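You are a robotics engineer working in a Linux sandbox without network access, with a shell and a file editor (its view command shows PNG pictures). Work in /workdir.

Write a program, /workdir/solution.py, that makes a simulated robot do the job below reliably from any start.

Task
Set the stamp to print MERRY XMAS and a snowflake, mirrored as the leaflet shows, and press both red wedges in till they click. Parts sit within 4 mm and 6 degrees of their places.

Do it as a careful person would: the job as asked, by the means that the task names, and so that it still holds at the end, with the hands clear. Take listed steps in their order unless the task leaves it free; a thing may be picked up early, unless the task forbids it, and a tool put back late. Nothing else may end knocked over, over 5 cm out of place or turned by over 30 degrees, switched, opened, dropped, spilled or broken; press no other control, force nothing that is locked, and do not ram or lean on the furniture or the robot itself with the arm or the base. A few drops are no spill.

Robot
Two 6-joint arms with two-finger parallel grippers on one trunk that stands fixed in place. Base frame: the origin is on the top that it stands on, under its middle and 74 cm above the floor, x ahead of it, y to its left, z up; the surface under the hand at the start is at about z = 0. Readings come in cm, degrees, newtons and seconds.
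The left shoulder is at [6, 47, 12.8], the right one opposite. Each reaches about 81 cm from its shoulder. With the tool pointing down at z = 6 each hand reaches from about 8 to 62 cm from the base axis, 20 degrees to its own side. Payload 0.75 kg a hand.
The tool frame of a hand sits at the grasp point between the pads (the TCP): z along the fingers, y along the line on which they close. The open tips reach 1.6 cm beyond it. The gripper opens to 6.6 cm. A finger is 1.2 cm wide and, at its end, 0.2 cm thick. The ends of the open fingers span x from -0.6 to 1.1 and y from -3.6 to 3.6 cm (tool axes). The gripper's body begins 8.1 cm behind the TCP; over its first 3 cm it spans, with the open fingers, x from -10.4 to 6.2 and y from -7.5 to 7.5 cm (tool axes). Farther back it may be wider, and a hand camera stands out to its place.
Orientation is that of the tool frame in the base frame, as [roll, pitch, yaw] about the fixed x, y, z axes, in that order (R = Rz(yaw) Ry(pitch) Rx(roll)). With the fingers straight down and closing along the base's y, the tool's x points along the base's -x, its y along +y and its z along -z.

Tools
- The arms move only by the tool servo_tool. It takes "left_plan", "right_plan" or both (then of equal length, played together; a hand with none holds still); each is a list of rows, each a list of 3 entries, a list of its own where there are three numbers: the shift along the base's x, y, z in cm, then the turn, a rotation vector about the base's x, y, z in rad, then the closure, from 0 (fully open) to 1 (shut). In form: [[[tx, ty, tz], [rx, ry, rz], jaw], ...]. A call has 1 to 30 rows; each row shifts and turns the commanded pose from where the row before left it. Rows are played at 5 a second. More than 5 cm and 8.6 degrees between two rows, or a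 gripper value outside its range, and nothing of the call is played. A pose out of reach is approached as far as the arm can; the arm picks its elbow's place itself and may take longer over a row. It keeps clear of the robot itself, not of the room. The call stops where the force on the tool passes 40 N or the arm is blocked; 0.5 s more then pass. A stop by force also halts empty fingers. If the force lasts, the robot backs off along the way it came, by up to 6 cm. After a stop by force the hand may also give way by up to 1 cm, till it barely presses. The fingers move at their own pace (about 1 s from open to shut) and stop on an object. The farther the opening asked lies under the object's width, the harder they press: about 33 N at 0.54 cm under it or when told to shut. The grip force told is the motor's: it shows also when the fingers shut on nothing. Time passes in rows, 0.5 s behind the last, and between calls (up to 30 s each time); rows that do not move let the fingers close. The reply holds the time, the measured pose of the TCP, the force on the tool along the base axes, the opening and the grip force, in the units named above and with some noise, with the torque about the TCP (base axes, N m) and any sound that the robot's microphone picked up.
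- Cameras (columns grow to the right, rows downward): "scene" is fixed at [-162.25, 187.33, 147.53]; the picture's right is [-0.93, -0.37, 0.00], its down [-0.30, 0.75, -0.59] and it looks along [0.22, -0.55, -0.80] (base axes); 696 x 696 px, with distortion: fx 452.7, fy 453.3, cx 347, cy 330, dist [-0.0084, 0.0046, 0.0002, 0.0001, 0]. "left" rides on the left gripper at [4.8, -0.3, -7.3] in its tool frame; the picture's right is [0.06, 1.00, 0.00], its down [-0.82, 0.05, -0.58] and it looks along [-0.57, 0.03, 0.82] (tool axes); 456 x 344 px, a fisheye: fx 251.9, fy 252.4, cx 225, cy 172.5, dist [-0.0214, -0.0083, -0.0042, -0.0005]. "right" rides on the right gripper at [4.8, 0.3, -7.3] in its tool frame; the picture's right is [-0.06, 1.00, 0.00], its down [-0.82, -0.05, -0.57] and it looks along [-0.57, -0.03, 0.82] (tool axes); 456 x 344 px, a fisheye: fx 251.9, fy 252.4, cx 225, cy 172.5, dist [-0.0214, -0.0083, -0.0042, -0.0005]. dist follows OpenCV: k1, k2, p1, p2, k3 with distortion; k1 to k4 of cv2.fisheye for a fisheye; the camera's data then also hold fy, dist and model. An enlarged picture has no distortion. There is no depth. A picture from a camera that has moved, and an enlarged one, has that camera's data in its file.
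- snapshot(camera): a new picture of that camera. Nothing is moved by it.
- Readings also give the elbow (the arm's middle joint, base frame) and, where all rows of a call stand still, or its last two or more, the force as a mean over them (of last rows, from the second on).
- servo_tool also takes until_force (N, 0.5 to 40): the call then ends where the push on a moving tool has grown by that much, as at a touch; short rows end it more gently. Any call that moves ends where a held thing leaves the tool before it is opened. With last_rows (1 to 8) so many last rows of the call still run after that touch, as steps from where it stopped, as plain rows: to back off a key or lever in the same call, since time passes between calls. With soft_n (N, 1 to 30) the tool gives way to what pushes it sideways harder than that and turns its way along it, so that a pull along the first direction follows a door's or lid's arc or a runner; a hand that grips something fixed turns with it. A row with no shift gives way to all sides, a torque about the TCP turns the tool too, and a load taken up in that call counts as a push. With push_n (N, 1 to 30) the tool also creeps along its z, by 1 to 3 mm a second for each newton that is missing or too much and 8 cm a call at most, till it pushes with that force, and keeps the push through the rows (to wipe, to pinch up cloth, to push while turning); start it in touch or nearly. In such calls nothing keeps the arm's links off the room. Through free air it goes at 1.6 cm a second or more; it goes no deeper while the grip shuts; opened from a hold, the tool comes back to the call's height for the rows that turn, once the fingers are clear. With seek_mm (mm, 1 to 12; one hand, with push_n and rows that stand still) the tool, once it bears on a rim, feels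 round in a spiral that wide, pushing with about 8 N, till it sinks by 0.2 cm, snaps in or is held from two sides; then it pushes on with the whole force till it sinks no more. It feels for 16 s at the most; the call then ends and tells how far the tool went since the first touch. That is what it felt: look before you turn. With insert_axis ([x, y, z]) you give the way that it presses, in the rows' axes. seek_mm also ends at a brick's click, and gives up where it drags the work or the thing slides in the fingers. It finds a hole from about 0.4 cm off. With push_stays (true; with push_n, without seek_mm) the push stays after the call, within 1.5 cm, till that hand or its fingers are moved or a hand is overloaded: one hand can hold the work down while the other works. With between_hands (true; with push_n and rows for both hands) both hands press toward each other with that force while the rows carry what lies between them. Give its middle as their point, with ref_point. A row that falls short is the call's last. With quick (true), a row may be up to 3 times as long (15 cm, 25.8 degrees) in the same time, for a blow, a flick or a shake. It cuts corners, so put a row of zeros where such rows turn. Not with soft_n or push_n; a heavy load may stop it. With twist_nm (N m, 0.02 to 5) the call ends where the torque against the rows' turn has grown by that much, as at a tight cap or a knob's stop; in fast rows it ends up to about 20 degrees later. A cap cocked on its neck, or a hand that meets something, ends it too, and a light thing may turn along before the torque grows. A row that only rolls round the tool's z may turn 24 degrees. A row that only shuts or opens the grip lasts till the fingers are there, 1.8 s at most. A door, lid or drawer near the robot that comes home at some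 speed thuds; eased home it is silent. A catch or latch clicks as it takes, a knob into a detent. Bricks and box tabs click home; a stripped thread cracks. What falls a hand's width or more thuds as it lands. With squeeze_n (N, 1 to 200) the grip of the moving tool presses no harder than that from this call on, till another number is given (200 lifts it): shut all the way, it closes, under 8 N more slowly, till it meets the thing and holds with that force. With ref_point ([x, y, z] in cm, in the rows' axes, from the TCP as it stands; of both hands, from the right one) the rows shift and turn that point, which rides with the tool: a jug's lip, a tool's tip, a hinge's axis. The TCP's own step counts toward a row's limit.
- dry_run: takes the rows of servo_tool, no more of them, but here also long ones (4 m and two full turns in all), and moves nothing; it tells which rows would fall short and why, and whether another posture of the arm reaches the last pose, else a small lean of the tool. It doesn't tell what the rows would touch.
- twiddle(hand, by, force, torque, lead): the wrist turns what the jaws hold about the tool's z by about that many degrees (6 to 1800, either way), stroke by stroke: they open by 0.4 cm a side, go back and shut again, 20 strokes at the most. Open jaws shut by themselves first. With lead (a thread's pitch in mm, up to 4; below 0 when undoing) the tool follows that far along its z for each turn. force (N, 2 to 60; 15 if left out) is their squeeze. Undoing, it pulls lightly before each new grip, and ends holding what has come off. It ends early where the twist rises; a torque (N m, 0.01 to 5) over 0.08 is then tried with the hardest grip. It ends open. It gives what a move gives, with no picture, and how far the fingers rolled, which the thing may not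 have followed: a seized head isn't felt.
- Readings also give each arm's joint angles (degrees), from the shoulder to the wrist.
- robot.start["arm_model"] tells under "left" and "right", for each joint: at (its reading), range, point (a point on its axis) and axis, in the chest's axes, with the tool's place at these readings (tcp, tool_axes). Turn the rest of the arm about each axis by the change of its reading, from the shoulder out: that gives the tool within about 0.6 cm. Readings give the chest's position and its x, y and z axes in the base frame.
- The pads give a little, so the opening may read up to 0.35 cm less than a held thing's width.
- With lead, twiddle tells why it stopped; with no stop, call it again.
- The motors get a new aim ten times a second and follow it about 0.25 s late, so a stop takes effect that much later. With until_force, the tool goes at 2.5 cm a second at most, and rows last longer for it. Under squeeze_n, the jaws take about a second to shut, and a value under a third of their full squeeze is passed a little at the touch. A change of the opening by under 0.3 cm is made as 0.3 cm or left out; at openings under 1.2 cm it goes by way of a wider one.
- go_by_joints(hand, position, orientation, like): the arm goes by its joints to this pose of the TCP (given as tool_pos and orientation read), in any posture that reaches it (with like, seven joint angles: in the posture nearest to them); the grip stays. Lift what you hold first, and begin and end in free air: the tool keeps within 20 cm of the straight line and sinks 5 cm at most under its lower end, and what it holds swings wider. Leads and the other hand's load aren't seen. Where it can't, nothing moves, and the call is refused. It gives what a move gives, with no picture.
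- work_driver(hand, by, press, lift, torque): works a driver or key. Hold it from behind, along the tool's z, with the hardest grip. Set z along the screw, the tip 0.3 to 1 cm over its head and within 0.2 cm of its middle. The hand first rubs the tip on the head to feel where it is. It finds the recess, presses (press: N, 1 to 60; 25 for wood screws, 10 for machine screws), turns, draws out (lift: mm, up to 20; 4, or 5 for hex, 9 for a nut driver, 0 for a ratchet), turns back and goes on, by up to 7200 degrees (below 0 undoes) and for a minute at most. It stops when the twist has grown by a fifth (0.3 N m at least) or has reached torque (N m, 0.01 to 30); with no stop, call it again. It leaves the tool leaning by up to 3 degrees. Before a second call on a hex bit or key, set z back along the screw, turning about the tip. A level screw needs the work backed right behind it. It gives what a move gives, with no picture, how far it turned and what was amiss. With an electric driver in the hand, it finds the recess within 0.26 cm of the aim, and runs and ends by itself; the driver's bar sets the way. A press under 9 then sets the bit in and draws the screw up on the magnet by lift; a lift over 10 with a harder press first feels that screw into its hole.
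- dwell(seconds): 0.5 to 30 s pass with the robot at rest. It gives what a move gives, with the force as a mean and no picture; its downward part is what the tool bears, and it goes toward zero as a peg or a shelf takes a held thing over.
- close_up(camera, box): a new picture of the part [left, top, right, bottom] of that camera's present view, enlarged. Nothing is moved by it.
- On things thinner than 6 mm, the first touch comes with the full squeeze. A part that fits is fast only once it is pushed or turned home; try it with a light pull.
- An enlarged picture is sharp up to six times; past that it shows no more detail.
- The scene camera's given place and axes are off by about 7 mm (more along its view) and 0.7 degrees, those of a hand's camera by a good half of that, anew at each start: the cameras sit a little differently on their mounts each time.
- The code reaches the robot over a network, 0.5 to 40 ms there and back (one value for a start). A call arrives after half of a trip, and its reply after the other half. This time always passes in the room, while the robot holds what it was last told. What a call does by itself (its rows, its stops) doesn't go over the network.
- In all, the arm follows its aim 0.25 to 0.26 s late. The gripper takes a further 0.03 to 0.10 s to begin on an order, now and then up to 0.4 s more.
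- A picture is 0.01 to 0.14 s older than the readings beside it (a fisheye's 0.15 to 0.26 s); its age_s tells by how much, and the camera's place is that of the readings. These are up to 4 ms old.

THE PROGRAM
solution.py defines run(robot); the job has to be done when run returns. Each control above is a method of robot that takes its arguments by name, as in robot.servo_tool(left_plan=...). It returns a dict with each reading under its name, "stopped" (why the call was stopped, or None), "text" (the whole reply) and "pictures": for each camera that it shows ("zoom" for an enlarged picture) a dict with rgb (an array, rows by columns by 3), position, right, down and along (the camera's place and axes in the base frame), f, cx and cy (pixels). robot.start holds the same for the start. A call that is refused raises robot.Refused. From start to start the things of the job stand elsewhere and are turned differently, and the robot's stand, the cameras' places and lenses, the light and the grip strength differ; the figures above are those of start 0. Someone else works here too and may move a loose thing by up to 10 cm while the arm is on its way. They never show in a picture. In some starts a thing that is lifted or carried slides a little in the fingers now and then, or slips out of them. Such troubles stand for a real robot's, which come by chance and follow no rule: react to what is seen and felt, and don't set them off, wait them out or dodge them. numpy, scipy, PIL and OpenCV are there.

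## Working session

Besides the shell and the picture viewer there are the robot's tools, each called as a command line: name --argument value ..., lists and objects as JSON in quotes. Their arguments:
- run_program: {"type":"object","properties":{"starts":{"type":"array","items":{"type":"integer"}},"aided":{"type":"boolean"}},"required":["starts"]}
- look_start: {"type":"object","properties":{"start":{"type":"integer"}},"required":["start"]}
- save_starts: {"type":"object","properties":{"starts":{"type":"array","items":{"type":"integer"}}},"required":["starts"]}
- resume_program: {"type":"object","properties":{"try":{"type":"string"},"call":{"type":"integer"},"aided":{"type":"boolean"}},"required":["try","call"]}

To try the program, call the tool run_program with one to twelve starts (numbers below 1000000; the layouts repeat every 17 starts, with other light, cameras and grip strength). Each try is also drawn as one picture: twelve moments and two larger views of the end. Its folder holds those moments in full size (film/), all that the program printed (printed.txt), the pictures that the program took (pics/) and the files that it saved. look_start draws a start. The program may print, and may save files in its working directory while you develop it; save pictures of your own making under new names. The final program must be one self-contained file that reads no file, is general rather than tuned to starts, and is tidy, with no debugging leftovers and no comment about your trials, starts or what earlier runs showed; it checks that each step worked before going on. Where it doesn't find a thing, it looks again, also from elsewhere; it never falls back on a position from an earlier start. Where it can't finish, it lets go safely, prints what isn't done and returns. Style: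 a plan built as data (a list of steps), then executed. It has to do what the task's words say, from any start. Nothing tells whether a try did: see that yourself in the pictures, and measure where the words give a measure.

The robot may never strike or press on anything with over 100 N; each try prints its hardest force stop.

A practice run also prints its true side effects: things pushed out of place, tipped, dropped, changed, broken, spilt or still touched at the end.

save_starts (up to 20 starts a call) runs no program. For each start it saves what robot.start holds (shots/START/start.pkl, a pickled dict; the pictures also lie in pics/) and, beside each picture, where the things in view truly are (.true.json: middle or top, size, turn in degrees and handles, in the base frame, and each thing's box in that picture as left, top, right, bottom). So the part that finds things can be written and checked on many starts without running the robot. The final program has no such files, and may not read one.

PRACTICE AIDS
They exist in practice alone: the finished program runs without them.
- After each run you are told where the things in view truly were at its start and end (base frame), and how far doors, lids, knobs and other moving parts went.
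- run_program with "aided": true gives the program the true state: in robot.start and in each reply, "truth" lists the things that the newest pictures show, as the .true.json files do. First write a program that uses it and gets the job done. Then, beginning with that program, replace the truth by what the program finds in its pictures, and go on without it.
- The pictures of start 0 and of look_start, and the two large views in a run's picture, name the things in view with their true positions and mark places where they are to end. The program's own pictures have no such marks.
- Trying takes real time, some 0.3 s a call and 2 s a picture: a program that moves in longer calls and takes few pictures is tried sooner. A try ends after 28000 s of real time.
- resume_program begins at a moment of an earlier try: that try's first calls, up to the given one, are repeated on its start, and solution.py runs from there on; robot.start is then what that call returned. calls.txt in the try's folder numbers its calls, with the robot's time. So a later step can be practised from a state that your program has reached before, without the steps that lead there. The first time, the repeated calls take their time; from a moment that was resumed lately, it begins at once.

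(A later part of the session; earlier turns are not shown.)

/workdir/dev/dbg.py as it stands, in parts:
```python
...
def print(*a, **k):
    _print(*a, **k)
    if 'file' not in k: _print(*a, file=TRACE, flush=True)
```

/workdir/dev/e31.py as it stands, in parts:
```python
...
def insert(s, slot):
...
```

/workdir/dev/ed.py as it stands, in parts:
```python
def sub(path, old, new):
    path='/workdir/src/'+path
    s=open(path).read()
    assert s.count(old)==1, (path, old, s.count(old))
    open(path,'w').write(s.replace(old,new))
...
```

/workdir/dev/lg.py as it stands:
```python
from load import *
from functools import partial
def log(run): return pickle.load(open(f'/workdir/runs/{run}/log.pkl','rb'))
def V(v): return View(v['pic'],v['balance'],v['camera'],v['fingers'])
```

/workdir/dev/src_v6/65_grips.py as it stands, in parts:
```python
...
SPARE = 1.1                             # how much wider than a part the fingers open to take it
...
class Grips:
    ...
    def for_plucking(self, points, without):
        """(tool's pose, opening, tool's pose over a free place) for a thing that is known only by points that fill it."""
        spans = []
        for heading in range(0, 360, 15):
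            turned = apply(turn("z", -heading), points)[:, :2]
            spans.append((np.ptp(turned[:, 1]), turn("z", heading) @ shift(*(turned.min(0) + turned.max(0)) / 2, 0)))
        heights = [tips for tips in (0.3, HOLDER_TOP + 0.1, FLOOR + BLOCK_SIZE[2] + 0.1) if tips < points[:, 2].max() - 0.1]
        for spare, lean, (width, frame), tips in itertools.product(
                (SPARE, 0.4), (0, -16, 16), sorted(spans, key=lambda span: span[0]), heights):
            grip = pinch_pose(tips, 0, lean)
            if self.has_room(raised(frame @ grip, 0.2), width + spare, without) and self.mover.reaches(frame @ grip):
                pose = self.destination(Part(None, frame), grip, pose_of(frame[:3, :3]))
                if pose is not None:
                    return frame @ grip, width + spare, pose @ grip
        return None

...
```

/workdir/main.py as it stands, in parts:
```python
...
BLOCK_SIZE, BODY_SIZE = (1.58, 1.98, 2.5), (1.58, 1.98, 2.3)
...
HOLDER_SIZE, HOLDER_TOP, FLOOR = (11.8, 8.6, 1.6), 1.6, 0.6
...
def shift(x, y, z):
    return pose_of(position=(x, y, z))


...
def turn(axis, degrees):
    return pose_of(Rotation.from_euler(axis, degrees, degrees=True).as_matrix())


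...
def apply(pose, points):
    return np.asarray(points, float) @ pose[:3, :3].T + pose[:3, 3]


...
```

```bash
cd /workdir && ls runs | tail -20 && cat dev/e31.py && cat dev/dbg.py && grep -n -E "stray|pluck|DROP|drop|While" runs/027_start61/trace.txt | head -80
```

```text
024_start61
024_start62
024_start64
024_start65
024_start66
024_start67
025_start60
025_start61
025_start62
025_start64
026_start60
026_start61
026_start62
026_start64
027_start51
027_start55
027_start61
027_start62
027_start66
027_start67

_insert = Hand.insert
RNG = []
def insert(s, slot):
    rng = RNG[0]
    if rng.random() < 0.3 + 0.4 * (s.part.sign == WEDGE) and (slot[0, 3], slot[1, 3]) not in RNG[1]:
        RNG[1].append((slot[0, 3], slot[1, 3]))
        mode = rng.choice(['table', 'holder', 'holder', 'groove'])
        short = shift(-0.4, 0, 0) @ slot
        if mode == 'table':
            goal = s.arm.pose @ shift(*PINCH) @ turn('y', rng.uniform(-25, 25)) @ turn('x', rng.uniform(-25, 25)) @ shift(*-PINCH)
        elif mode == 'holder':
            goal = s.scout.holder @ shift(rng.uniform(-2.5, 1), rng.uniform(-2.5, 2.5), CARRY - FLOOR) @ short @ turn('z', rng.uniform(-25, 25)) @ s.grip
        else:
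            goal = s.scout.holder @ raised(short, CARRY - FLOOR) @ s.grip
        if s.mover.admits(goal) and s.mover.go(goal):
            s.arm.grip(s.arm.width + 1.5); s.hand_drop = True
            s.arm.move(raised(s.arm.pose, 1.5), within=1); s.arm.grip(0)
            s.arm.zoom(apply(s.arm.pose, (0, 0, 6)), 6)
            print('DROP', s.part.sign, mode, 'call', TRUTH['n'])
    _insert(s, slot)
Hand.insert = insert
def dev_run(robot):
    RNG.extend([np.random.default_rng(int(abs(robot.start['right_tool_pos'][0] * 1000 + robot.start['left_tool_pos'][2] * 77))), []])
    job_run(robot)


# ======== dev harness
import pickle, time
np.set_printoptions(precision=2, suppress=True, linewidth=200)
LOG = dict(views=[], drives=[], calls=[])
TRUTH = {'n': 0}
class Proxy:
    def __init__(s, robot):
        s.r = robot; s.start = robot.start; s.Refused = robot.Refused; s.n = 0; s.note(robot.start)
    def note(s, rep):
        if rep.get('truth'): TRUTH['now'] = rep['truth']; TRUTH.setdefault('first', rep['truth'])
        if 'time_s' in rep: TRUTH['t'] = rep['time_s']
    def __getattr__(s, name):
        def call(**k):
            rep = getattr(s.r, name)(**k); s.n += 1; TRUTH['n'] = s.n; s.note(rep)
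            LOG['calls'].append((s.n, name, k, {a: b for a, b in rep.items() if a != 'pictures'}))
            return rep
        return call
JOB = []
_job_init = Job.__init__
def job_init(s, robot): _job_init(s, robot); JOB.append(s)
Job.__init__ = job_init
def state_now():
    if not JOB: return None
    j = JOB[-1]; P = lambda p: p and (p.sign, p.pose, p.known_top)
    return dict(held=P(j.hand.part), grip=j.hand.grip, holder=j.scout.holder, placed=[P(p) for p in j.scout.placed], loose=[P(p) for p in j.scout.loose], offsets=j.arm.offsets, mount=j.arm.mount, leaflet=j.mover.leaflet)
_view_of = Arm.view_of
def view_of(s, pic):
    v = _view_of(s, pic)
    import traceback
    who = [f.name for f in traceback.extract_stack()[-6:-2]]
    LOG['views'].append(dict(n=TRUTH.get('n'), pic=pic, balance=s.balance, camera=v.camera, fingers=v.fingers, pose=s.pose, joints=s.joints, width=s.width, truth=TRUTH.get('now'), who=who, state=state_now()))
    return v
Arm.view_of = view_of
_drive = Arm.drive
def drive(s, goal, *a, **k):
    q0, play, target = s.joints, s.play, s.aim_for(goal); r = _drive(s, goal, *a, **k)
    LOG['drives'].append((TRUTH.get('n'), q0, target, s.joints, play, gap_between(s.forward(s.joints), s.forward(target)), k, r))
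    return r
Arm.drive = drive
def truth_of(name): return [t for t in TRUTH['now'] if name in t['name']]
def run(robot):
    try: dev_run(Proxy(robot))
    finally:
        print('time', TRUTH.get('t'), 'calls', TRUTH.get('n'), 'pics', len(LOG['views']), 'cpu', round(time.process_time()))
        pickle.dump(LOG, open('log.pkl', 'wb'))
TRACE = open('trace.txt', 'w')
def trace(*a): print(TRUTH.get('n'), *a, file=TRACE, flush=True)
_print = print
def print(*a, **k):
    _print(*a, **k)
    if 'file' not in k: _print(*a, file=TRACE, flush=True)
10:DROP M holder call 85
11:While setting M in row 1: a part has slipped out.
19:164   stray 556 473 [ 2.98 -3.26  1.87] [ 4.73 -0.51  4.12]
20:171   pluck 1.46
171:While setting Y in row 1: a part is not where it was.
181:DROP Y holder call 494
182:While setting Y in row 1: a part has slipped out.
322:DROP M table call 770
323:While setting M in row 2: a part has slipped out.
383:DROP A holder call 876
384:While setting A in row 2: a part has slipped out.
392:954   stray 515 439 [-0.54 -3.76  1.91] [ 0.98 -1.01  4.42]
393:961   pluck 1.46
495:While setting * in row 2: the arm fell short.
578:DROP wedge groove call 1407
579:While setting the wedge in row 1: a part has slipped out.
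587:1485   stray 382 333 [-5.58  0.7   1.77] [-3.33  3.21  4.05]
588:1494   pluck 0.0
589:While setting the wedge in row 1: the fingers missed a part.
597:1574   stray 369 316 [-5.57  0.21  1.8 ] [-3.31  3.47  3.82]
598:1582   pluck 0.0
599:While setting the wedge in row 1: the fingers missed a part.
607:1657   stray 363 325 [-5.56  0.72  1.78] [-3.3   3.48  3.8 ]
608:1663   pluck 0.0
609:While setting the wedge in row 1: the fingers missed a part.
617:1742   stray 371 317 [-5.53  0.43  1.83] [-3.27  3.44  3.85]
618:1750   pluck 1.27
704:While setting the wedge in row 2: stopped in row 6 (right hand): the held thing left the tool.
752:DROP wedge groove call 2001
753:While setting the wedge in row 2: a part has slipped out.
761:2079   stray 289 285 [-4.82 -3.31  1.88] [-3.32 -1.3   4.15]
762:2086   pluck 0.0
763:While setting the wedge in row 2: the fingers missed a part.
771:2164   stray 307 297 [-5.51 -3.31  1.85] [-3.27 -1.06  4.13]
772:2171   pluck 1.89
```

```bash
cd /workdir && cat dev/pics.py dev/show.py && sed -n 576,622p runs/027_start61/trace.txt && python3 dev/show.py 027_start61 1484 1497
```

```text
"""pics.py RUN:n,n ... : the pictures at these calls"""
import sys; sys.path.insert(0,'/workdir/dev')
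from lg import *
ims=[]
for a in sys.argv[1:]:
    r,ns=a.split(':'); L=log(r)
    for n in ns.split(','):
        v=min(L['views'],key=lambda v:abs(v['n']-int(n))); im=v['pic']['rgb'][...,::-1]
        ims.append(label(cv2.resize(im,(340,int(340*im.shape[0]/im.shape[1]))),f"{r[-2:]}:{v['n']}"))
grid(ims,cols=min(4,len(ims)))
import sys; sys.path.insert(0,'/workdir/dev')
from lg import *
def show(run, a, b):
    L=log(run); print('==',run)
    for n,name,k,rep in L['calls']:
        if a<=n<=b:
            t=rep.get('text','')
            if name=='dry_run': print(n,name,t[:220])
            elif name=='servo_tool': print(n,len(k.get('right_plan',[])),rep['right_tool_pos'],rep['right_orientation'],rep['right_joint angles'],'w',rep['right_grip_width'],rep['stopped'],rep.get('right_mean force'),rep.get('heard') or '')
            else: print(n,name)
if __name__=='__main__': show(sys.argv[1],int(sys.argv[2]),int(sys.argv[3]))
1400   firm 1.0 29 0.009
1400   held 1.0 29 ch [-0.01 -0.   -0.  ] [ 0. -0. -0.]
DROP wedge groove call 1407
While setting the wedge in row 1: a part has slipped out.
   at call 1409
1470 survey w
1473      h 0.89 368 [0.01 0.01 0.02] [ 0.03 -0.01  0.08]
1476      h 0.7 216 [0.02 0.01 0.03] [-0.04  0.03 -0.05]
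1479      h 0.74 215 [0.01 0.02 0.02] [-0.01 -0.05 -0.02]
1482      h 0.71 230 [0.02 0.01 0.03] [0.06 0.05 0.  ]
1485      h 0.8 301 [0.01 0.02 0.02] [ 0.02 -0.06  0.05]
1485   stray 382 333 [-5.58  0.7   1.77] [-3.33  3.21  4.05]
1494   pluck 0.0
While setting the wedge in row 1: the fingers missed a part.
   at call 1494
1559 survey w
1562      h 0.87 351 [0.01 0.01 0.02] [-0.02 -0.06  0.06]
1565      h 0.71 219 [0.02 0.01 0.03] [-0.03  0.02 -0.03]
1568      h 0.7 216 [0.01 0.02 0.02] [ 0.01 -0.03 -0.  ]
1571      h 0.7 225 [0.02 0.01 0.03] [ 0.02  0.06 -0.03]
1574      h 0.8 300 [0.01 0.02 0.02] [ 0.05 -0.04  0.04]
1574   stray 369 316 [-5.57  0.21  1.8 ] [-3.31  3.47  3.82]
1582   pluck 0.0
While setting the wedge in row 1: the fingers missed a part.
   at call 1582
1642 survey w
1645      h 0.88 357 [0.01 0.01 0.02] [-0.   -0.04  0.06]
1648      h 0.7 210 [0.02 0.01 0.03] [-0.01  0.03 -0.05]
1651      h 0.72 207 [0.01 0.02 0.02] [-0.02 -0.06 -0.01]
1654      h 0.71 232 [0.02 0.01 0.03] [0.03 0.05 0.  ]
1657      h 0.8 298 [0.01 0.02 0.02] [ 0.02 -0.02  0.05]
1657   stray 363 325 [-5.56  0.72  1.78] [-3.3   3.48  3.8 ]
1663   pluck 0.0
While setting the wedge in row 1: the fingers missed a part.
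   at call 1663
1727 survey w
1730      h 0.89 350 [0.01 0.01 0.02] [ 0.05 -0.03  0.05]
1733      h 0.69 213 [0.02 0.01 0.03] [-0.02  0.01 -0.03]
1736      h 0.73 209 [0.01 0.02 0.02] [-0.05 -0.02 -0.  ]
1739      h 0.7 229 [0.02 0.01 0.03] [ 0.04  0.05 -0.  ]
1742      h 0.74 193 [0.01 0.02 0.02] [ 0.04 -0.01  0.  ]
1742   stray 371 317 [-5.53  0.43  1.83] [-3.27  3.44  3.85]
1750   pluck 1.27
1755    touch [-0.39, 0.74, 1.34] -0.19
1756    touch [-0.18, 0.46, 1.48] -0.31
1757    touch [0.35, 0.52, 1.72] -0.36
1758    touch [0.6, 0.6, 1.43] -0.53
== 027_start61
1484 19 [36.94, -23.59, 16.03] [-179.6, 14.2, 4.6] [33.4, 14.6, 0.0, 84.8, 7.2, 92.8, -151.6] w 6.57 None [-4.01, -2.9, -1.51] 
1485 close_up
1486 dry_run every row is in reach
1487 17 [32.42, -19.52, 8.94] [178.7, -1.8, -73.9] [46.6, 10.8, 0.0, 103.4, -1.0, 67.9, -59.1] w 6.57 None [3.78, 3.05, -0.16] 
1488 3 [32.39, -19.52, 8.94] [178.8, -2.0, -74.5] [46.7, 10.7, 0.0, 103.5, -1.2, 67.9, -58.3] w 3.58 None [3.52, 2.93, -0.4] 
1489 5 [32.44, -19.59, 6.58] [179.5, -0.4, -74.1] [46.1, 11.9, 0.0, 106.8, -0.2, 61.9, -59.7] w 3.58 None [0.48, 1.11, 1.72] 
1490 5 [32.43, -19.52, 6.28] [179.5, -0.2, -74.1] [46.1, 12.1, 0.0, 107.0, 0.1, 61.4, -60.0] w 3.58 None [0.29, 0.43, 1.46] 
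1491 5 [32.59, -19.34, 6.43] [179.8, 0.1, -74.0] [46.0, 12.1, 0.0, 106.7, 0.2, 61.3, -60.1] w 3.58 None [0.25, 0.94, -1.69] 
1492 5 [32.54, -19.41, 6.46] [179.6, 0.1, -74.3] [46.0, 12.1, 0.0, 106.7, 0.3, 61.5, -59.9] w 3.58 None [0.43, 1.12, -1.84] 
1493 5 [32.46, -19.58, 4.75] [179.1, -0.3, -75.0] [45.9, 13.7, 0.0, 108.1, 0.2, 59.1, -59.3] w 3.58 None [0.68, 0.82, 1.52] 
1494 3 [32.56, -19.52, 4.9] [179.6, 0.0, -74.9] [45.9, 13.5, 0.0, 108.1, 0.1, 58.8, -59.3] w 0.0 None [0.48, 0.96, 4.73] 
1495 4 [32.52, -19.57, 4.91] [179.4, -0.2, -74.9] [45.9, 13.5, 0.0, 108.1, 0.1, 59.1, -59.3] w 0.0 None [1.7, 1.87, 4.27] 
1496 4 [32.46, -19.66, 4.92] [179.2, -0.3, -74.9] [45.9, 13.5, 0.0, 108.1, 0.1, 59.3, -59.3] w 0.0 None [2.59, 2.03, 3.47] 
1497 3 [32.47, -19.71, 4.95] [179.2, -0.5, -74.8] [45.9, 13.5, 0.0, 108.0, -0.1, 59.5, -59.3] w 1.1 None [-0.92, -1.2, -0.07] 
```

```bash
cd /workdir && python3 dev/pics.py 027_start61:1409,1473,1476,1479,1482,1485,2067,2070,2073,2076,2079,2164
```

```text
(no output)
```

View /workdir/dev/a.png

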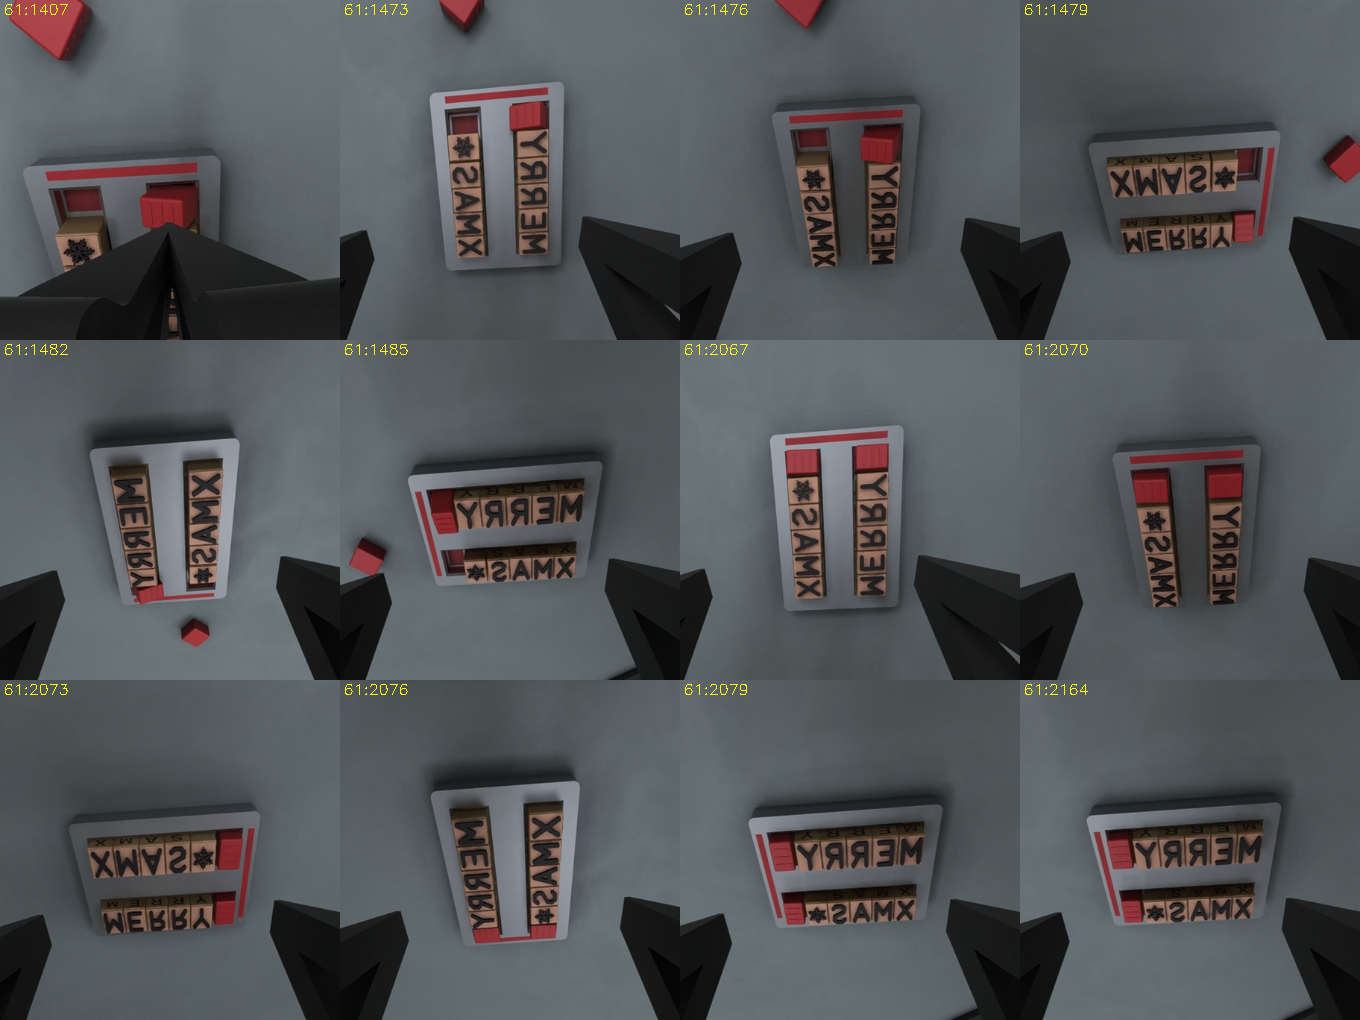

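```bash
cd /workdir && python3 - <<'E'
import sys; sys.path.insert(0,'dev')
from ed import *
sub('src/65_grips.py','''        spans = []
        for heading in range(0, 360, 15):
            turned = apply(turn("z", -heading), points)[:, :2]
            spans.append((np.ptp(turned[:, 1]), turn("z", heading) @ shift(*(turned.min(0) + turned.max(0)) / 2, 0)))
        heights = [tips for tips in (0.3, HOLDER_TOP + 0.1, FLOOR + BLOCK_SIZE[2] + 0.1) if tips < points[:, 2].max() - 0.1]
        for spare, lean, (width, frame), tips in itertools.product(
                (SPARE, 0.4), (0, -16, 16), sorted(spans, key=lambda span: span[0]), heights):
''','''        pinches = []
        for heading, tips in itertools.product(range(0, 360, 15), (0.3, HOLDER_TOP + 0.1, FLOOR + BLOCK_SIZE[2] + 0.1)):
            turned = apply(turn("z", -heading), points)[:, :2]
            frame = turn("z", heading) @ shift(*(turned.min(0) + turned.max(0)) / 2, 0)
            pinches += [(np.ptp(turned[:, 1]), tips, frame)] * bool(tips < points[:, 2].max() - 0.1)
        pinches.sort(key=lambda pinch: pinch[0] + pinch[1])     # narrow and deep ones first
        for spare, lean, (width, tips, frame) in itertools.product((SPARE, 0.4), (0, -16, 16), pinches):
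''')
E
cat dev/ed.py; sed -n '/def for_plucking/,/return None/p' src/65_grips.py; dev/build.sh dev/e31.py
```

```text
def sub(path, old, new):
    path='/workdir/src/'+path
    s=open(path).read()
    assert s.count(old)==1, (path, old, s.count(old))
    open(path,'w').write(s.replace(old,new))
def between(path, start, end, new):
    """replace from start (incl.) up to end (excl.); end None = to the file's end"""
    path='/workdir/src/'+path
    s=open(path).read()
    assert s.count(start)==1, (path, start, s.count(start))
    i=s.index(start); j=len(s) if end is None else s.index(end,i+1)
    open(path,'w').write(s[:i]+new+s[j:])
    def for_plucking(self, points, without):
        """(tool's pose, opening, tool's pose over a free place) for a thing that is known only by points that fill it."""
        spans = []
        for heading in range(0, 360, 15):
            turned = apply(turn("z", -heading), points)[:, :2]
            spans.append((np.ptp(turned[:, 1]), turn("z", heading) @ shift(*(turned.min(0) + turned.max(0)) / 2, 0)))
        heights = [tips for tips in (0.3, HOLDER_TOP + 0.1, FLOOR + BLOCK_SIZE[2] + 0.1) if tips < points[:, 2].max() - 0.1]
        for spare, lean, (width, frame), tips in itertools.product(
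                (SPARE, 0.4), (0, -16, 16), sorted(spans, key=lambda span: span[0]), heights):
            grip = pinch_pose(tips, 0, lean)
            if self.has_room(raised(frame @ grip, 0.2), width + spare, without) and self.mover.reaches(frame @ grip):
                pose = self.destination(Part(None, frame), grip, pose_of(frame[:3, :3]))
                if pose is not None:
                    return frame @ grip, width + spare, pose @ grip
        return None
1752 main.pyTraceback (most recent call last):
  File "<stdin>", line 3, in <module>
  File "/workdir/dev/ed.py", line 3, in sub
    s=open(path).read()
      ~~~~^^^^^^
FileNotFoundError: [Errno 2] No such file or directory: '/workdir/src/src/65_grips.py'
```

```bash
cd /workdir && python3 - <<'E'
import sys; sys.path.insert(0,'dev')
from ed import *
sub('65_grips.py','''        spans = []
        for heading in range(0, 360, 15):
            turned = apply(turn("z", -heading), points)[:, :2]
            spans.append((np.ptp(turned[:, 1]), turn("z", heading) @ shift(*(turned.min(0) + turned.max(0)) / 2, 0)))
        heights = [tips for tips in (0.3, HOLDER_TOP + 0.1, FLOOR + BLOCK_SIZE[2] + 0.1) if tips < points[:, 2].max() - 0.1]
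        for spare, lean, (width, frame), tips in itertools.product(
                (SPARE, 0.4), (0, -16, 16), sorted(spans, key=lambda span: span[0]), heights):
''','''        pinches = []
        heights = [tips for tips in (0.3, HOLDER_TOP + 0.1, FLOOR + BLOCK_SIZE[2] + 0.1) if tips < points[:, 2].max() - 0.1]
        for heading, tips in itertools.product(range(0, 360, 15), heights):
            turned = apply(turn("z", -heading), points)[:, :2]
            pinches.append((np.ptp(turned[:, 1]), tips, turn("z", heading) @ shift(*(turned.min(0) + turned.max(0)) / 2, 0)))
        pinches.sort(key=lambda pinch: pinch[0] + pinch[1])     # narrow and deep ones first
        for spare, lean, (width, tips, frame) in itertools.product((SPARE, 0.4), (0, -16, 16), pinches):
''')
E
dev/build.sh dev/e31.py
```

```text
1752 main.py
```

run_program --starts '[61,68,69,70,71,72]' --aided true

```text
start 61: the program ran to its end; ended at 2393 s after 1947 calls; force stops 0; side effects: none; picture: runs/028_start61/film.png
truly, at the start (base frame, cm): type holder middle [30.8, -24.3, 0.8], turned -85.0 degrees; letter m block middle [38.7, -13.6, 1.3], turned 164.0 degrees; letter e block middle [43.0, -13.3, 1.3], turned -95.0 degrees; letter r block middle [31.1, -34.1, 1.3], turned 4.0 degrees; letter y block middle [17.8, -15.7, 1.3], turned -107.0 degrees; letter x block middle [21.3, -23.5, 1.3], turned -166.0 degrees; letter m block middle [37.8, -38.9, 1.3], turned 81.0 degrees; letter a block middle [20.9, -30.2, 1.3], turned -68.0 degrees; letter s block middle [32.2, -9.2, 1.3], turned -122.0 degrees; snowflake block middle [16.2, -35.8, 1.3], turned 5.0 degrees; red wedge middle [42.4, -31.4, 0.7], turned -110.0 degrees; red wedge middle [28.2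, -13.7, 0.7], turned 144.0 degrees; thick rainbow tag middle [40.5, 49.3, 2.3], turned -90.0 degrees; rainbow trimmings board middle [34.0, 46.0, 1.1], turned -90.0 degrees; sample card middle [43.5, 27.5, 0.5], turned -90.0 degrees; joy tag leaflet middle [62.6, 27.5, 13.3], turned -90.0 degrees
truly, at the end (base frame, cm): type holder middle [30.7, -24.4, 0.8], turned -85.0 degrees; letter m block middle [33.3, -28.2, 1.9], turned -85.0 degrees; letter e block middle [33.2, -26.6, 1.9], turned -85.0 degrees; letter r block middle [33.0, -25.0, 1.9], turned -85.0 degrees; letter r block middle [32.9, -23.5, 1.9], turned -85.0 degrees; letter y block middle [32.8, -21.8, 1.9], turned -86.0 degrees; letter x block middle [28.8, -28.6, 1.9], turned 95.0 degrees; letter m block middle [28.7, -27.0, 1.9], turned -85.0 degrees; letter a block middle [28.6, -25.4, 1.9], turned -85.0 degrees; letter s block middle [28.5, -23.8, 1.9], turned -85.0 degrees; snowflake block middle [28.4, -22.2, 1.9], turned -85.0 degrees; red wedge middle [32.6, -20.2, 1.7], turned -86.0 degrees; red wedge middle [28.2, -20.5, 1.7], turned 94.0 degrees; thick rainbow tag middle [40.5, 49.3, 2.3], turned -90.0 degrees; rainbow trimmings board middle [34.0, 46.0, 1.1], turned -90.0 degrees; sample card middle [43.5, 27.5, 0.5], turned -90.0 degrees
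DROP M holder call 82
While setting M in row 1: a part has slipped out.
   at call 84
DROP Y holder call 427
While setting Y in row 1: a part has slipped out.
   at call 429
DROP M table call 670
While setting M in row 2: a part has slipped out.
   at call 672
DROP A holder call 827
While setting A in row 2: a part has slipped out.
   at call 829
While setting S in row 2: a part does not go where it should.
   at call 1111
While setting S in row 2: stopped in row 12 (right hand): the held thing left the tool.
   at call 1132
DROP * groove call 1343
While setting * in row 2: a part has slipped out.
   at call 1345
DROP wedge groove call 1560
While setting the wedge in row 1: a part has slipped out.
   at call 1562
While setting the wedge in row 2: stopped in row 6 (right hand): the held thing left the tool.
   at call 1806
DROP wedge holder call 1839
While setting the wedge in row 2: a part has slipped out.
   at call 1841
The stamp is set and locked.
time 2393.3 calls 1947 pics 525 cpu 135

start 68: the program ran to its end; ended at 1251 s after 1117 calls; force stops 0; side effects: none; picture: runs/028_start68/film.png
truly, at the start (base frame, cm): type holder middle [18.3, -33.8, 0.8], turned -12.0 degrees; letter m block middle [39.5, -6.3, 1.3], turned 153.0 degrees; letter e block middle [36.5, -27.0, 1.3], turned 41.0 degrees; letter r block middle [41.6, -21.0, 1.3], turned 64.0 degrees; letter r block middle [28.0, -26.9, 1.3], turned -83.0 degrees; letter y block middle [25.6, -11.9, 1.3], turned 2.0 degrees; letter x block middle [12.1, -10.0, 1.3], turned 98.0 degrees; letter m block middle [24.4, -22.5, 1.3], turned 136.0 degrees; letter a block middle [28.6, -21.5, 1.3], turned -16.0 degrees; letter s block middle [35.7, -19.7, 1.3], turned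 29.0 degrees; snowflake block middle [23.2, -50.4, 1.3], turned 142.0 degrees; red wedge middle [23.4, -42.6, 0.7], turned 118.0 degrees; red wedge middle [46.9, -18.3, 0.7], turned 160.0 degrees; gold joy topper middle [25.5, 9.0, 2.5], turned -90.0 degrees; thick burgundy tag middle [40.5, 5.7, 2.3], turned -90.0 degrees; burgundy trimmings board middle [34.0, 9.0, 1.1], turned -90.0 degrees
truly, at the end (base frame, cm): type holder middle [20.3, -30.5, 0.8], turned -30.0 degrees; letter m block middle [21.3, -33.6, 1.9], turned -30.0 degrees; letter e block middle [23.5, -29.8, 1.9], turned -30.0 degrees; letter r block middle [22.1, -29.0, 1.9], turned -30.0 degrees; letter r block middle [20.7, -28.2, 1.9], turned -30.0 degrees; letter y block middle [19.3, -27.4, 1.9], turned -30.0 degrees; letter x block middle [22.7, -34.4, 1.9], turned -30.0 degrees; letter m block middle [24.8, -30.5, 1.9], turned -30.0 degrees; letter a block middle [19.9, -32.8, 1.9], turned -30.0 degrees; letter s block middle [18.5, -32.1, 1.9], turned -30.0 degrees; snowflake block middle [17.1, -31.3, 1.9], turned -30.0 degrees; red wedge middle [17.8, -26.6, 1.7], turned -29.0 degrees; red wedge middle [15.7, -30.4, 1.7], turned -29.0 degrees; rainbow trimmings board middle [34.0, 46.0, 1.1], turned -90.0 degrees; thick rainbow tag middle [40.5, 49.3, 2.3], turned -90.0 degrees; sample card middle [43.5, 27.5, 0.5], turned -90.0 degrees
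DROP R table call 207
While setting R in row 1: a part has slipped out.
   at call 209
DROP R table call 422
While setting R in row 1: a part has slipped out.
   at call 425
The stamp is set and locked.
time 1251.0 calls 1117 pics 307 cpu 54

start 69: the program ran to its end; ended at 2684 s after 2182 calls; force stops 0; side effects: none; picture: runs/028_start69/film.png
truly, at the start (base frame, cm): type holder middle [38.0, -21.6, 0.8], turned 1.0 degrees; letter m block middle [24.6, -9.4, 1.3], turned -174.0 degrees; letter e block middle [32.1, -13.2, 1.3], turned -124.0 degrees; letter r block middle [27.5, -2.5, 1.3], turned -5.0 degrees; letter r block middle [24.1, -23.6, 1.3], turned -174.0 degrees; letter y block middle [29.5, -54.3, 1.3], turned 107.0 degrees; letter x block middle [26.3, -30.0, 1.3], turned -68.0 degrees; letter m block middle [25.2, -34.2, 1.3], turned -68.0 degrees; letter a block middle [35.4, -40.4, 1.3], turned -159.0 degrees; letter s block middle [44.5, -4.5, 1.3], turned -74.0 degrees; snowflake block middle [35.9, -35.4, 1.3], turned -66.0 degrees; red wedge middle [40.6, -30.6, 0.7], turned 28.0 degrees; red wedge middle [18.4, -33.6, 0.7], turned 105.0 degrees; thick rainbow tag middle [40.5, 49.3, 2.3], turned -90.0 degrees; rainbow trimmings board middle [34.0, 46.0, 1.1], turned -90.0 degrees; sample card middle [43.5, 27.5, 0.5], turned -90.0 degrees
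truly, at the end (base frame, cm): type holder middle [38.0, -21.6, 0.8], turned 1.0 degrees; letter m block middle [40.5, -23.7, 1.9], turned 1.0 degrees; letter e block middle [40.4, -19.4, 1.9], turned 1.0 degrees; letter r block middle [38.8, -19.4, 1.9], turned 1.0 degrees; letter r block middle [37.2, -19.4, 1.9], turned 1.0 degrees; letter y block middle [35.6, -19.5, 1.9], turned 1.0 degrees; letter x block middle [42.0, -23.8, 1.9], turned -179.0 degrees; letter m block middle [41.9, -19.3, 1.9], turned 1.0 degrees; letter a block middle [38.9, -23.8, 1.9], turned 1.0 degrees; letter s block middle [37.3, -23.8, 1.9], turned -179.0 degrees; snowflake block middle [35.7, -23.9, 1.9], turned 1.0 degrees; red wedge middle [34.0, -23.9, 1.7], turned -179.0 degrees; red wedge middle [33.9, -19.5, 1.7], turned -179.0 degrees; thick rainbow tag middle [40.5, 49.3, 2.3], turned -90.0 degrees; rainbow trimmings board middle [34.0, 46.0, 1.1], turned -90.0 degrees; sample card middle [43.5, 27.5, 0.5], turned -90.0 degrees
DROP M groove call 75
While setting M in row 1: a part has slipped out.
   at call 77
DROP R table call 320
While setting R in row 1: a part has slipped out.
   at call 323
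DROP R table call 522
While setting R in row 1: a part has slipped out.
   at call 524
DROP Y groove call 692
While setting Y in row 1: a part has slipped out.
   at call 694
DROP X holder call 989
While setting X in row 2: a part has slipped out.
   at call 991
DROP A holder call 1195
While setting A in row 2: a part has slipped out.
   at call 1197
DROP * table call 1492
While setting * in row 2: a part has slipped out.
   at call 1494
DROP wedge holder call 1831
While setting the wedge in row 1: a part has slipped out.
   at call 1833
The stamp is set and locked.
time 2683.7 calls 2182 pics 588 cpu 139

start 70: the program ran to its end; ended at 1855 s after 1492 calls; force stops 0; side effects: none; picture: runs/028_start70/film.png
truly, at the start (base frame, cm): type holder middle [33.9, -16.8, 0.8], turned 164.0 degrees; letter m block middle [29.3, -36.7, 1.3], turned 98.0 degrees; letter e block middle [21.9, -36.3, 1.3], turned 22.0 degrees; letter r block middle [48.3, -2.1, 1.3], turned 15.0 degrees; letter r block middle [42.3, -6.5, 1.3], turned 160.0 degrees; letter y block middle [43.2, -25.6, 1.3], turned -67.0 degrees; letter x block middle [22.5, -6.2, 1.3], turned -117.0 degrees; letter m block middle [29.1, -46.6, 1.3], turned 16.0 degrees; letter a block middle [35.0, -5.5, 1.3], turned 176.0 degrees; letter s block middle [16.7, -16.1, 1.3], turned -148.0 degrees; snowflake block middle [20.4, -22.0, 1.3], turned 55.0 degrees; red wedge middle [23.4, -32.0, 0.7], turned 14.0 degrees; red wedge middle [46.6, -15.9, 0.7], turned 82.0 degrees; thick burgundy tag middle [40.5, 5.7, 2.3], turned -90.0 degrees; gold jewel middle [33.0, 13.0, 2.5], turned -90.0 degrees; burgundy trimmings board middle [34.0, 9.0, 1.1], turned -90.0 degrees
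truly, at the end (base frame, cm): type holder middle [33.9, -16.8, 0.8], turned 164.0 degrees; letter m block middle [29.4, -17.8, 1.9], turned 164.0 degrees; letter e block middle [31.0, -18.2, 1.9], turned 164.0 degrees; letter r block middle [34.0, -19.1, 1.9], turned 164.0 degrees; letter r block middle [32.5, -18.7, 1.9], turned 164.0 degrees; letter y block middle [35.5, -19.6, 1.9], turned 164.0 degrees; letter x block middle [30.7, -13.6, 1.9], turned -16.0 degrees; letter m block middle [32.2, -14.0, 1.9], turned 164.0 degrees; letter a block middle [33.7, -14.5, 1.9], turned 164.0 degrees; letter s block middle [35.2, -14.9, 1.9], turned -16.0 degrees; snowflake block middle [36.7, -15.3, 1.9], turned 164.0 degrees; red wedge middle [37.2, -20.0, 1.7], turned -16.0 degrees; red wedge middle [38.4, -15.8, 1.7], turned -17.0 degrees; thick rainbow tag middle [40.5, 49.3, 2.3], turned -90.0 degrees; rainbow trimmings board middle [34.0, 46.0, 1.1], turned -90.0 degrees; sample card middle [43.5, 27.5, 0.5], turned -90.0 degrees
DROP E table call 112
While setting E in row 1: a part has slipped out.
   at call 114
DROP M groove call 430
While setting M in row 2: a part has slipped out.
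   at call 432
While setting M in row 2: a part is not where it was.
   at call 595
DROP S groove call 847
While setting S in row 2: a part has slipped out.
   at call 849
DROP wedge table call 1312
While setting the wedge in row 2: a part has slipped out.
   at call 1314
The stamp is set and locked.
time 1854.7 calls 1492 pics 417 cpu 91

start 71: the program ran to its end; ended at 2154 s after 1725 calls; force stops 1, the hardest at 40 N; side effects: none; picture: runs/028_start71/film.png
truly, at the start (base frame, cm): type holder middle [29.5, -21.5, 0.8], turned -94.0 degrees; letter m block middle [32.7, -11.4, 1.3], turned -153.0 degrees; letter e block middle [39.0, -37.7, 1.3], turned -164.0 degrees; letter r block middle [45.6, -1.2, 1.3], turned -100.0 degrees; letter r block middle [35.3, -34.8, 1.3], turned -82.0 degrees; letter y block middle [38.7, -28.4, 1.3], turned -3.0 degrees; letter x block middle [21.5, -24.9, 1.3], turned -69.0 degrees; letter m block middle [9.9, -23.7, 1.3], turned -96.0 degrees; letter a block middle [26.7, -30.5, 1.3], turned 10.0 degrees; letter s block middle [43.8, -27.8, 1.3], turned 136.0 degrees; snowflake block middle [13.7, -30.6, 1.3], turned -104.0 degrees; red wedge middle [29.0, -1.4, 0.7], turned -62.0 degrees; red wedge middle [39.4, -10.1, 0.7], turned -131.0 degrees; thick rainbow tag middle [40.5, 49.3, 2.3], turned -90.0 degrees; rainbow trimmings board middle [34.0, 46.0, 1.1], turned -90.0 degrees; sample card middle [43.5, 27.5, 0.5], turned -90.0 degrees
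truly, at the end (base frame, cm): type holder middle [29.5, -21.5, 0.8], turned -93.0 degrees; letter m block middle [27.1, -23.8, 1.9], turned -93.0 degrees; letter e block middle [31.5, -24.1, 1.9], turned -93.0 degrees; letter r block middle [31.7, -20.9, 1.9], turned -93.0 degrees; letter r block middle [31.6, -22.5, 1.9], turned -93.0 degrees; letter y block middle [31.8, -19.3, 1.9], turned -94.0 degrees; letter x block middle [27.1, -25.4, 1.9], turned 87.0 degrees; letter m block middle [31.4, -25.6, 1.9], turned -93.0 degrees; letter a block middle [27.2, -22.2, 1.9], turned -93.0 degrees; letter s block middle [27.3, -20.7, 1.9], turned 87.0 degrees; snowflake block middle [27.4, -19.1, 1.9], turned 86.0 degrees; red wedge middle [27.5, -17.4, 1.7], turned -93.0 degrees; red wedge middle [31.9, -17.6, 1.7], turned -92.0 degrees; thick rainbow tag middle [40.5, 49.3, 2.3], turned -90.0 degrees; rainbow trimmings board middle [34.0, 46.0, 1.1], turned -90.0 degrees; sample card middle [43.5, 27.5, 0.5], turned -90.0 degrees
DROP R holder call 181
While setting R in row 1: a part has slipped out.
   at call 183
DROP S holder call 502
While setting S in row 2: a part has slipped out.
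   at call 504
While setting S in row 2: the fingers missed a part.
   at call 585
While setting S in row 2: the fingers missed a part.
   at call 671
DROP wedge holder call 977
While setting the wedge in row 1: a part has slipped out.
   at call 979
DROP wedge groove call 1216
While setting the wedge in row 2: a part has slipped out.
   at call 1218
While setting the wedge in row 2: the fingers missed a part.
   at call 1305
While setting the wedge in row 2: the fingers missed a part.
   at call 1388
While setting the wedge in row 2: the fingers missed a part.
   at call 1473
The stamp is set and locked.
time 2154.2 calls 1725 pics 476 cpu 141

start 72: the program ran to its end; ended at 1905 s after 1533 calls; force stops 0; side effects: none; picture: runs/028_start72/film.png
truly, at the start (base frame, cm): type holder middle [39.2, -19.7, 0.8], turned -74.0 degrees; letter m block middle [14.4, -35.8, 1.3], turned 140.0 degrees; letter e block middle [22.5, -15.1, 1.3], turned -143.0 degrees; letter r block middle [23.7, -2.1, 1.3], turned 51.0 degrees; letter r block middle [48.3, -15.6, 1.3], turned 30.0 degrees; letter y block middle [30.2, -19.4, 1.3], turned 44.0 degrees; letter x block middle [26.0, -6.7, 1.3], turned 134.0 degrees; letter m block middle [39.1, -39.9, 1.3], turned 18.0 degrees; letter a block middle [43.2, -9.6, 1.3], turned 71.0 degrees; letter s block middle [30.0, -11.6, 1.3], turned 110.0 degrees; snowflake block middle [19.2, -22.6, 1.3], turned -166.0 degrees; red wedge middle [27.6, -25.0, 0.7], turned 144.0 degrees; red wedge middle [26.7, -32.6, 0.7], turned -179.0 degrees; thick rainbow tag middle [40.5, 49.3, 2.3], turned -90.0 degrees; rainbow trimmings board middle [34.0, 46.0, 1.1], turned -90.0 degrees; sample card middle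 [43.5, 27.5, 0.5], turned -90.0 degrees
truly, at the end (base frame, cm): type holder middle [39.2, -19.7, 0.8], turned -74.0 degrees; letter m block middle [42.4, -22.9, 1.9], turned -74.0 degrees; letter e block middle [41.9, -21.4, 1.9], turned -74.0 degrees; letter r block middle [41.1, -18.4, 1.9], turned -74.0 degrees; letter r block middle [41.5, -19.9, 1.9], turned -74.0 degrees; letter y block middle [40.7, -16.9, 1.9], turned -74.0 degrees; letter x block middle [38.1, -24.1, 1.9], turned 106.0 degrees; letter m block middle [37.7, -22.6, 1.9], turned -74.0 degrees; letter a block middle [37.3, -21.1, 1.9], turned -74.0 degrees; letter s block middle [36.8, -19.6, 1.9], turned -74.0 degrees; snowflake block middle [36.4, -18.1, 1.9], turned -74.0 degrees; red wedge middle [36.0, -16.4, 1.7], turned 106.0 degrees; red wedge middle [40.2, -15.2, 1.7], turned 106.0 degrees; thick rainbow tag middle [40.5, 49.3, 2.3], turned -90.0 degrees; rainbow trimmings board middle [34.0, 46.0, 1.1], turned -90.0 degrees; sample card middle [43.5, 27.5, 0.5], turned -90.0 degrees
DROP R groove call 257
While setting R in row 1: a part has slipped out.
   at call 259
DROP X holder call 566
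While setting X in row 2: a part has slipped out.
   at call 568
DROP * groove call 970
While setting * in row 2: a part has slipped out.
   at call 972
DROP wedge holder call 1385
While setting the wedge in row 2: a part has slipped out.
   at call 1387
The stamp is set and locked.
time 1905.2 calls 1533 pics 418 cpu 91
```

```bash
cd /workdir && grep -n -E "stray|pluck|DROP|While" runs/028_start71/trace.txt; python3 - <<'E'
import sys; sys.path.insert(0,'dev')
from lg import *
L=log('028_start71')
for n,name,k,rep in L['calls']:
    if name=='servo_tool' and rep['stopped']: print(n, rep['stopped'], rep['right_tool_pos'], rep['right_grip_width'], rep.get('right_ft_force'))
E
python3 dev/show.py 028_start71 577 590; python3 dev/show.py 028_start71 1298 1310; python3 dev/pics.py 028_start71:504,564,567,570,573,576,1284,1287,1290,1293,1296,1460
```

```text
106:DROP R holder call 181
107:While setting R in row 1: a part has slipped out.
309:DROP S holder call 502
310:While setting S in row 2: a part has slipped out.
318:578   stray 541 474 [-4.53 -3.55  1.84] [-1.28 -1.04  4.36]
319:585   pluck 0.57
320:While setting S in row 2: the fingers missed a part.
328:665   stray 512 445 [-4.48 -3.79  1.82] [-1.46 -1.29  4.11]
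329:671   pluck 0.65
330:While setting S in row 2: the fingers missed a part.
338:752   stray 543 492 [-4.53 -3.77  1.89] [-1.52 -1.02  4.16]
339:760   pluck 2.78
454:DROP wedge holder call 977
455:While setting the wedge in row 1: a part has slipped out.
571:DROP wedge groove call 1216
572:While setting the wedge in row 2: a part has slipped out.
580:1297   stray 512 505 [-5.55 -3.3   1.82] [-3.07 -0.54  4.35]
581:1305   pluck 0.0
582:While setting the wedge in row 2: the fingers missed a part.
590:1380   stray 322 312 [-5.5  -3.28  1.82] [-3.26 -1.02  3.84]
591:1388   pluck 0.0
592:While setting the wedge in row 2: the fingers missed a part.
600:1465   stray 334 319 [-5.51 -3.55  1.81] [-3.27 -0.56  3.84]
601:1473   pluck 0.0
602:While setting the wedge in row 2: the fingers missed a part.
610:1553   stray 308 305 [-5.52 -3.53  1.85] [-3.27 -1.03  3.87]
611:1561   pluck 1.3
588 stopped in row 2 (right hand): the force on the tool passed its limit at 40 N (the readings are from after the stop); the commanded pose is now the measured one [27.08, -17.64, 5.17] 0.0 [-0.2, 0.0, 1.9]
== 028_start71
577 19 [35.19, -21.36, 15.27] [-179.7, 12.4, -3.8] [37.0, 12.9, 0.0, 88.6, 8.3, 87.8, -140.2] w 6.56 None [-2.86, -2.57, -1.0] 
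578 close_up
579 dry_run every row is in reach
580 19 [27.07, -17.78, 9.11] [-178.9, -1.0, -89.8] [55.0, 5.9, 0.0, 109.6, -1.7, 64.6, -34.5] w 6.56 None [2.71, 3.05, -0.35] 
581 3 [27.05, -17.83, 9.11] [-178.8, -1.0, -89.9] [55.1, 5.8, 0.0, 109.8, -1.8, 64.6, -34.4] w 3.67 None [2.8, 3.2, -0.44] 
582 5 [27.23, -17.77, 6.51] [-178.9, 0.8, -89.6] [54.3, 7.6, 0.0, 113.0, -0.5, 58.2, -35.9] w 3.67 None [-0.11, 0.59, 1.33] 
583 5 [27.23, -17.77, 4.88] [-178.9, 0.8, -89.6] [54.3, 9.2, 0.0, 114.4, -0.6, 55.2, -35.9] w 3.67 None [0.34, 0.23, 1.42] 
584 5 [27.21, -17.71, 4.71] [-178.9, 0.9, -89.9] [54.3, 9.4, 0.0, 114.5, -0.4, 54.7, -35.7] w 3.67 None [0.26, 0.38, 1.36] 
585 3 [27.22, -17.57, 4.98] [-179.1, 1.5, -90.2] [54.2, 9.1, 0.0, 114.3, 0.1, 54.8, -35.7] w 0.57 None [-1.26, -1.55, 7.23] 
586 4 [27.22, -17.58, 4.98] [-179.1, 1.5, -90.2] [54.2, 9.1, 0.0, 114.3, 0.1, 54.9, -35.7] w 0.57 None [0.5, -0.44, 5.83] 
587 4 [27.21, -17.62, 5.02] [-179.2, 1.3, -90.2] [54.1, 9.1, 0.0, 114.3, 0.1, 55.1, -35.7] w 0.54 None [0.53, 0.8, 6.66] 
588 4 [27.08, -17.64, 5.17] [-179.4, 1.3, -90.2] [54.2, 8.9, 0.0, 114.1, 0.3, 55.5, -35.8] w 0.0 stopped in row 2 (right hand): the force on the tool passed its limit at 40 N (the readings are from after the stop); the commanded pose is now the measured one None 
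589 3 [27.08, -17.63, 5.18] [-179.4, 1.3, -90.2] [54.2, 8.9, 0.0, 114.1, 0.3, 55.5, -35.8] w 1.11 None [-0.41, 0.01, 0.6] 
590 6 [27.35, -17.29, 9.72] [-179.0, 1.7, -90.5] [54.2, 5.1, 0.0, 109.4, 0.2, 63.5, -35.4] w 1.11 None [0.05, 0.17, -1.94] 
== 028_start71
1298 dry_run every row is in reach
1299 19 [27.56, -16.52, 8.97] [-179.0, -1.1, -89.8] [55.5, 8.4, 0.0, 106.6, -1.6, 65.4, -34.0] w 6.59 None [2.57, 2.99, -0.24] 
1300 3 [27.58, -16.54, 8.97] [-178.9, -1.2, -89.8] [55.6, 8.4, 0.0, 106.6, -1.8, 65.4, -34.0] w 3.89 None [2.18, 2.52, -0.28] 
1301 5 [27.71, -16.31, 6.24] [-178.9, 0.9, -89.7] [54.9, 10.2, 0.0, 109.9, -0.5, 58.6, -35.2] w 3.89 None [0.09, 0.56, 1.17] 
1302 5 [27.68, -16.28, 6.42] [-179.2, 0.8, -89.8] [54.9, 10.2, 0.0, 109.5, -0.3, 59.2, -35.2] w 3.89 None [-0.42, -0.46, -1.88] 
1303 5 [27.65, -16.34, 4.93] [-178.8, 1.3, -90.0] [54.9, 11.2, 0.0, 111.5, -0.3, 55.7, -35.0] w 3.89 None [0.63, -0.09, 1.67] 
1304 5 [27.57, -16.35, 4.7] [-179.3, 0.9, -90.1] [54.9, 11.7, 0.0, 111.2, -0.1, 56.0, -35.0] w 3.89 None [-2.05, -2.76, 0.24] 
1305 3 [27.73, -15.94, 5.0] [-179.2, 1.5, -90.2] [54.9, 11.8, 0.0, 110.5, 0.2, 56.1, -35.0] w 0.0 None [-1.13, -1.42, 2.54] 
1306 3 [27.69, -15.91, 4.98] [-179.3, 1.6, -90.2] [54.9, 11.8, 0.0, 110.5, 0.4, 56.1, -35.1] w 1.11 None [-0.13, 0.65, 1.26] 
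1307 6 [27.49, -16.24, 8.82] [-179.6, 1.0, -90.4] [55.0, 8.0, 0.0, 107.4, 0.2, 63.5, -34.8] w 1.11 None [-0.07, -0.32, -2.01] 
1308 3 [27.51, -16.22, 8.88] [-179.6, 1.0, -90.4] [55.0, 8.0, 0.0, 107.4, 0.2, 63.6, -34.8] w 6.56 None [0.14, 0.37, -1.97] 
1309 dry_run every row is in reach
1310 12 [31.12, -19.26, 25.05] [-178.7, -16.8, -132.0] [48.5, 14.9, 0.0, 67.6, -1.2, 114.3, -0.1] w 6.56 None [-3.01, -3.27, -2.06] 
```

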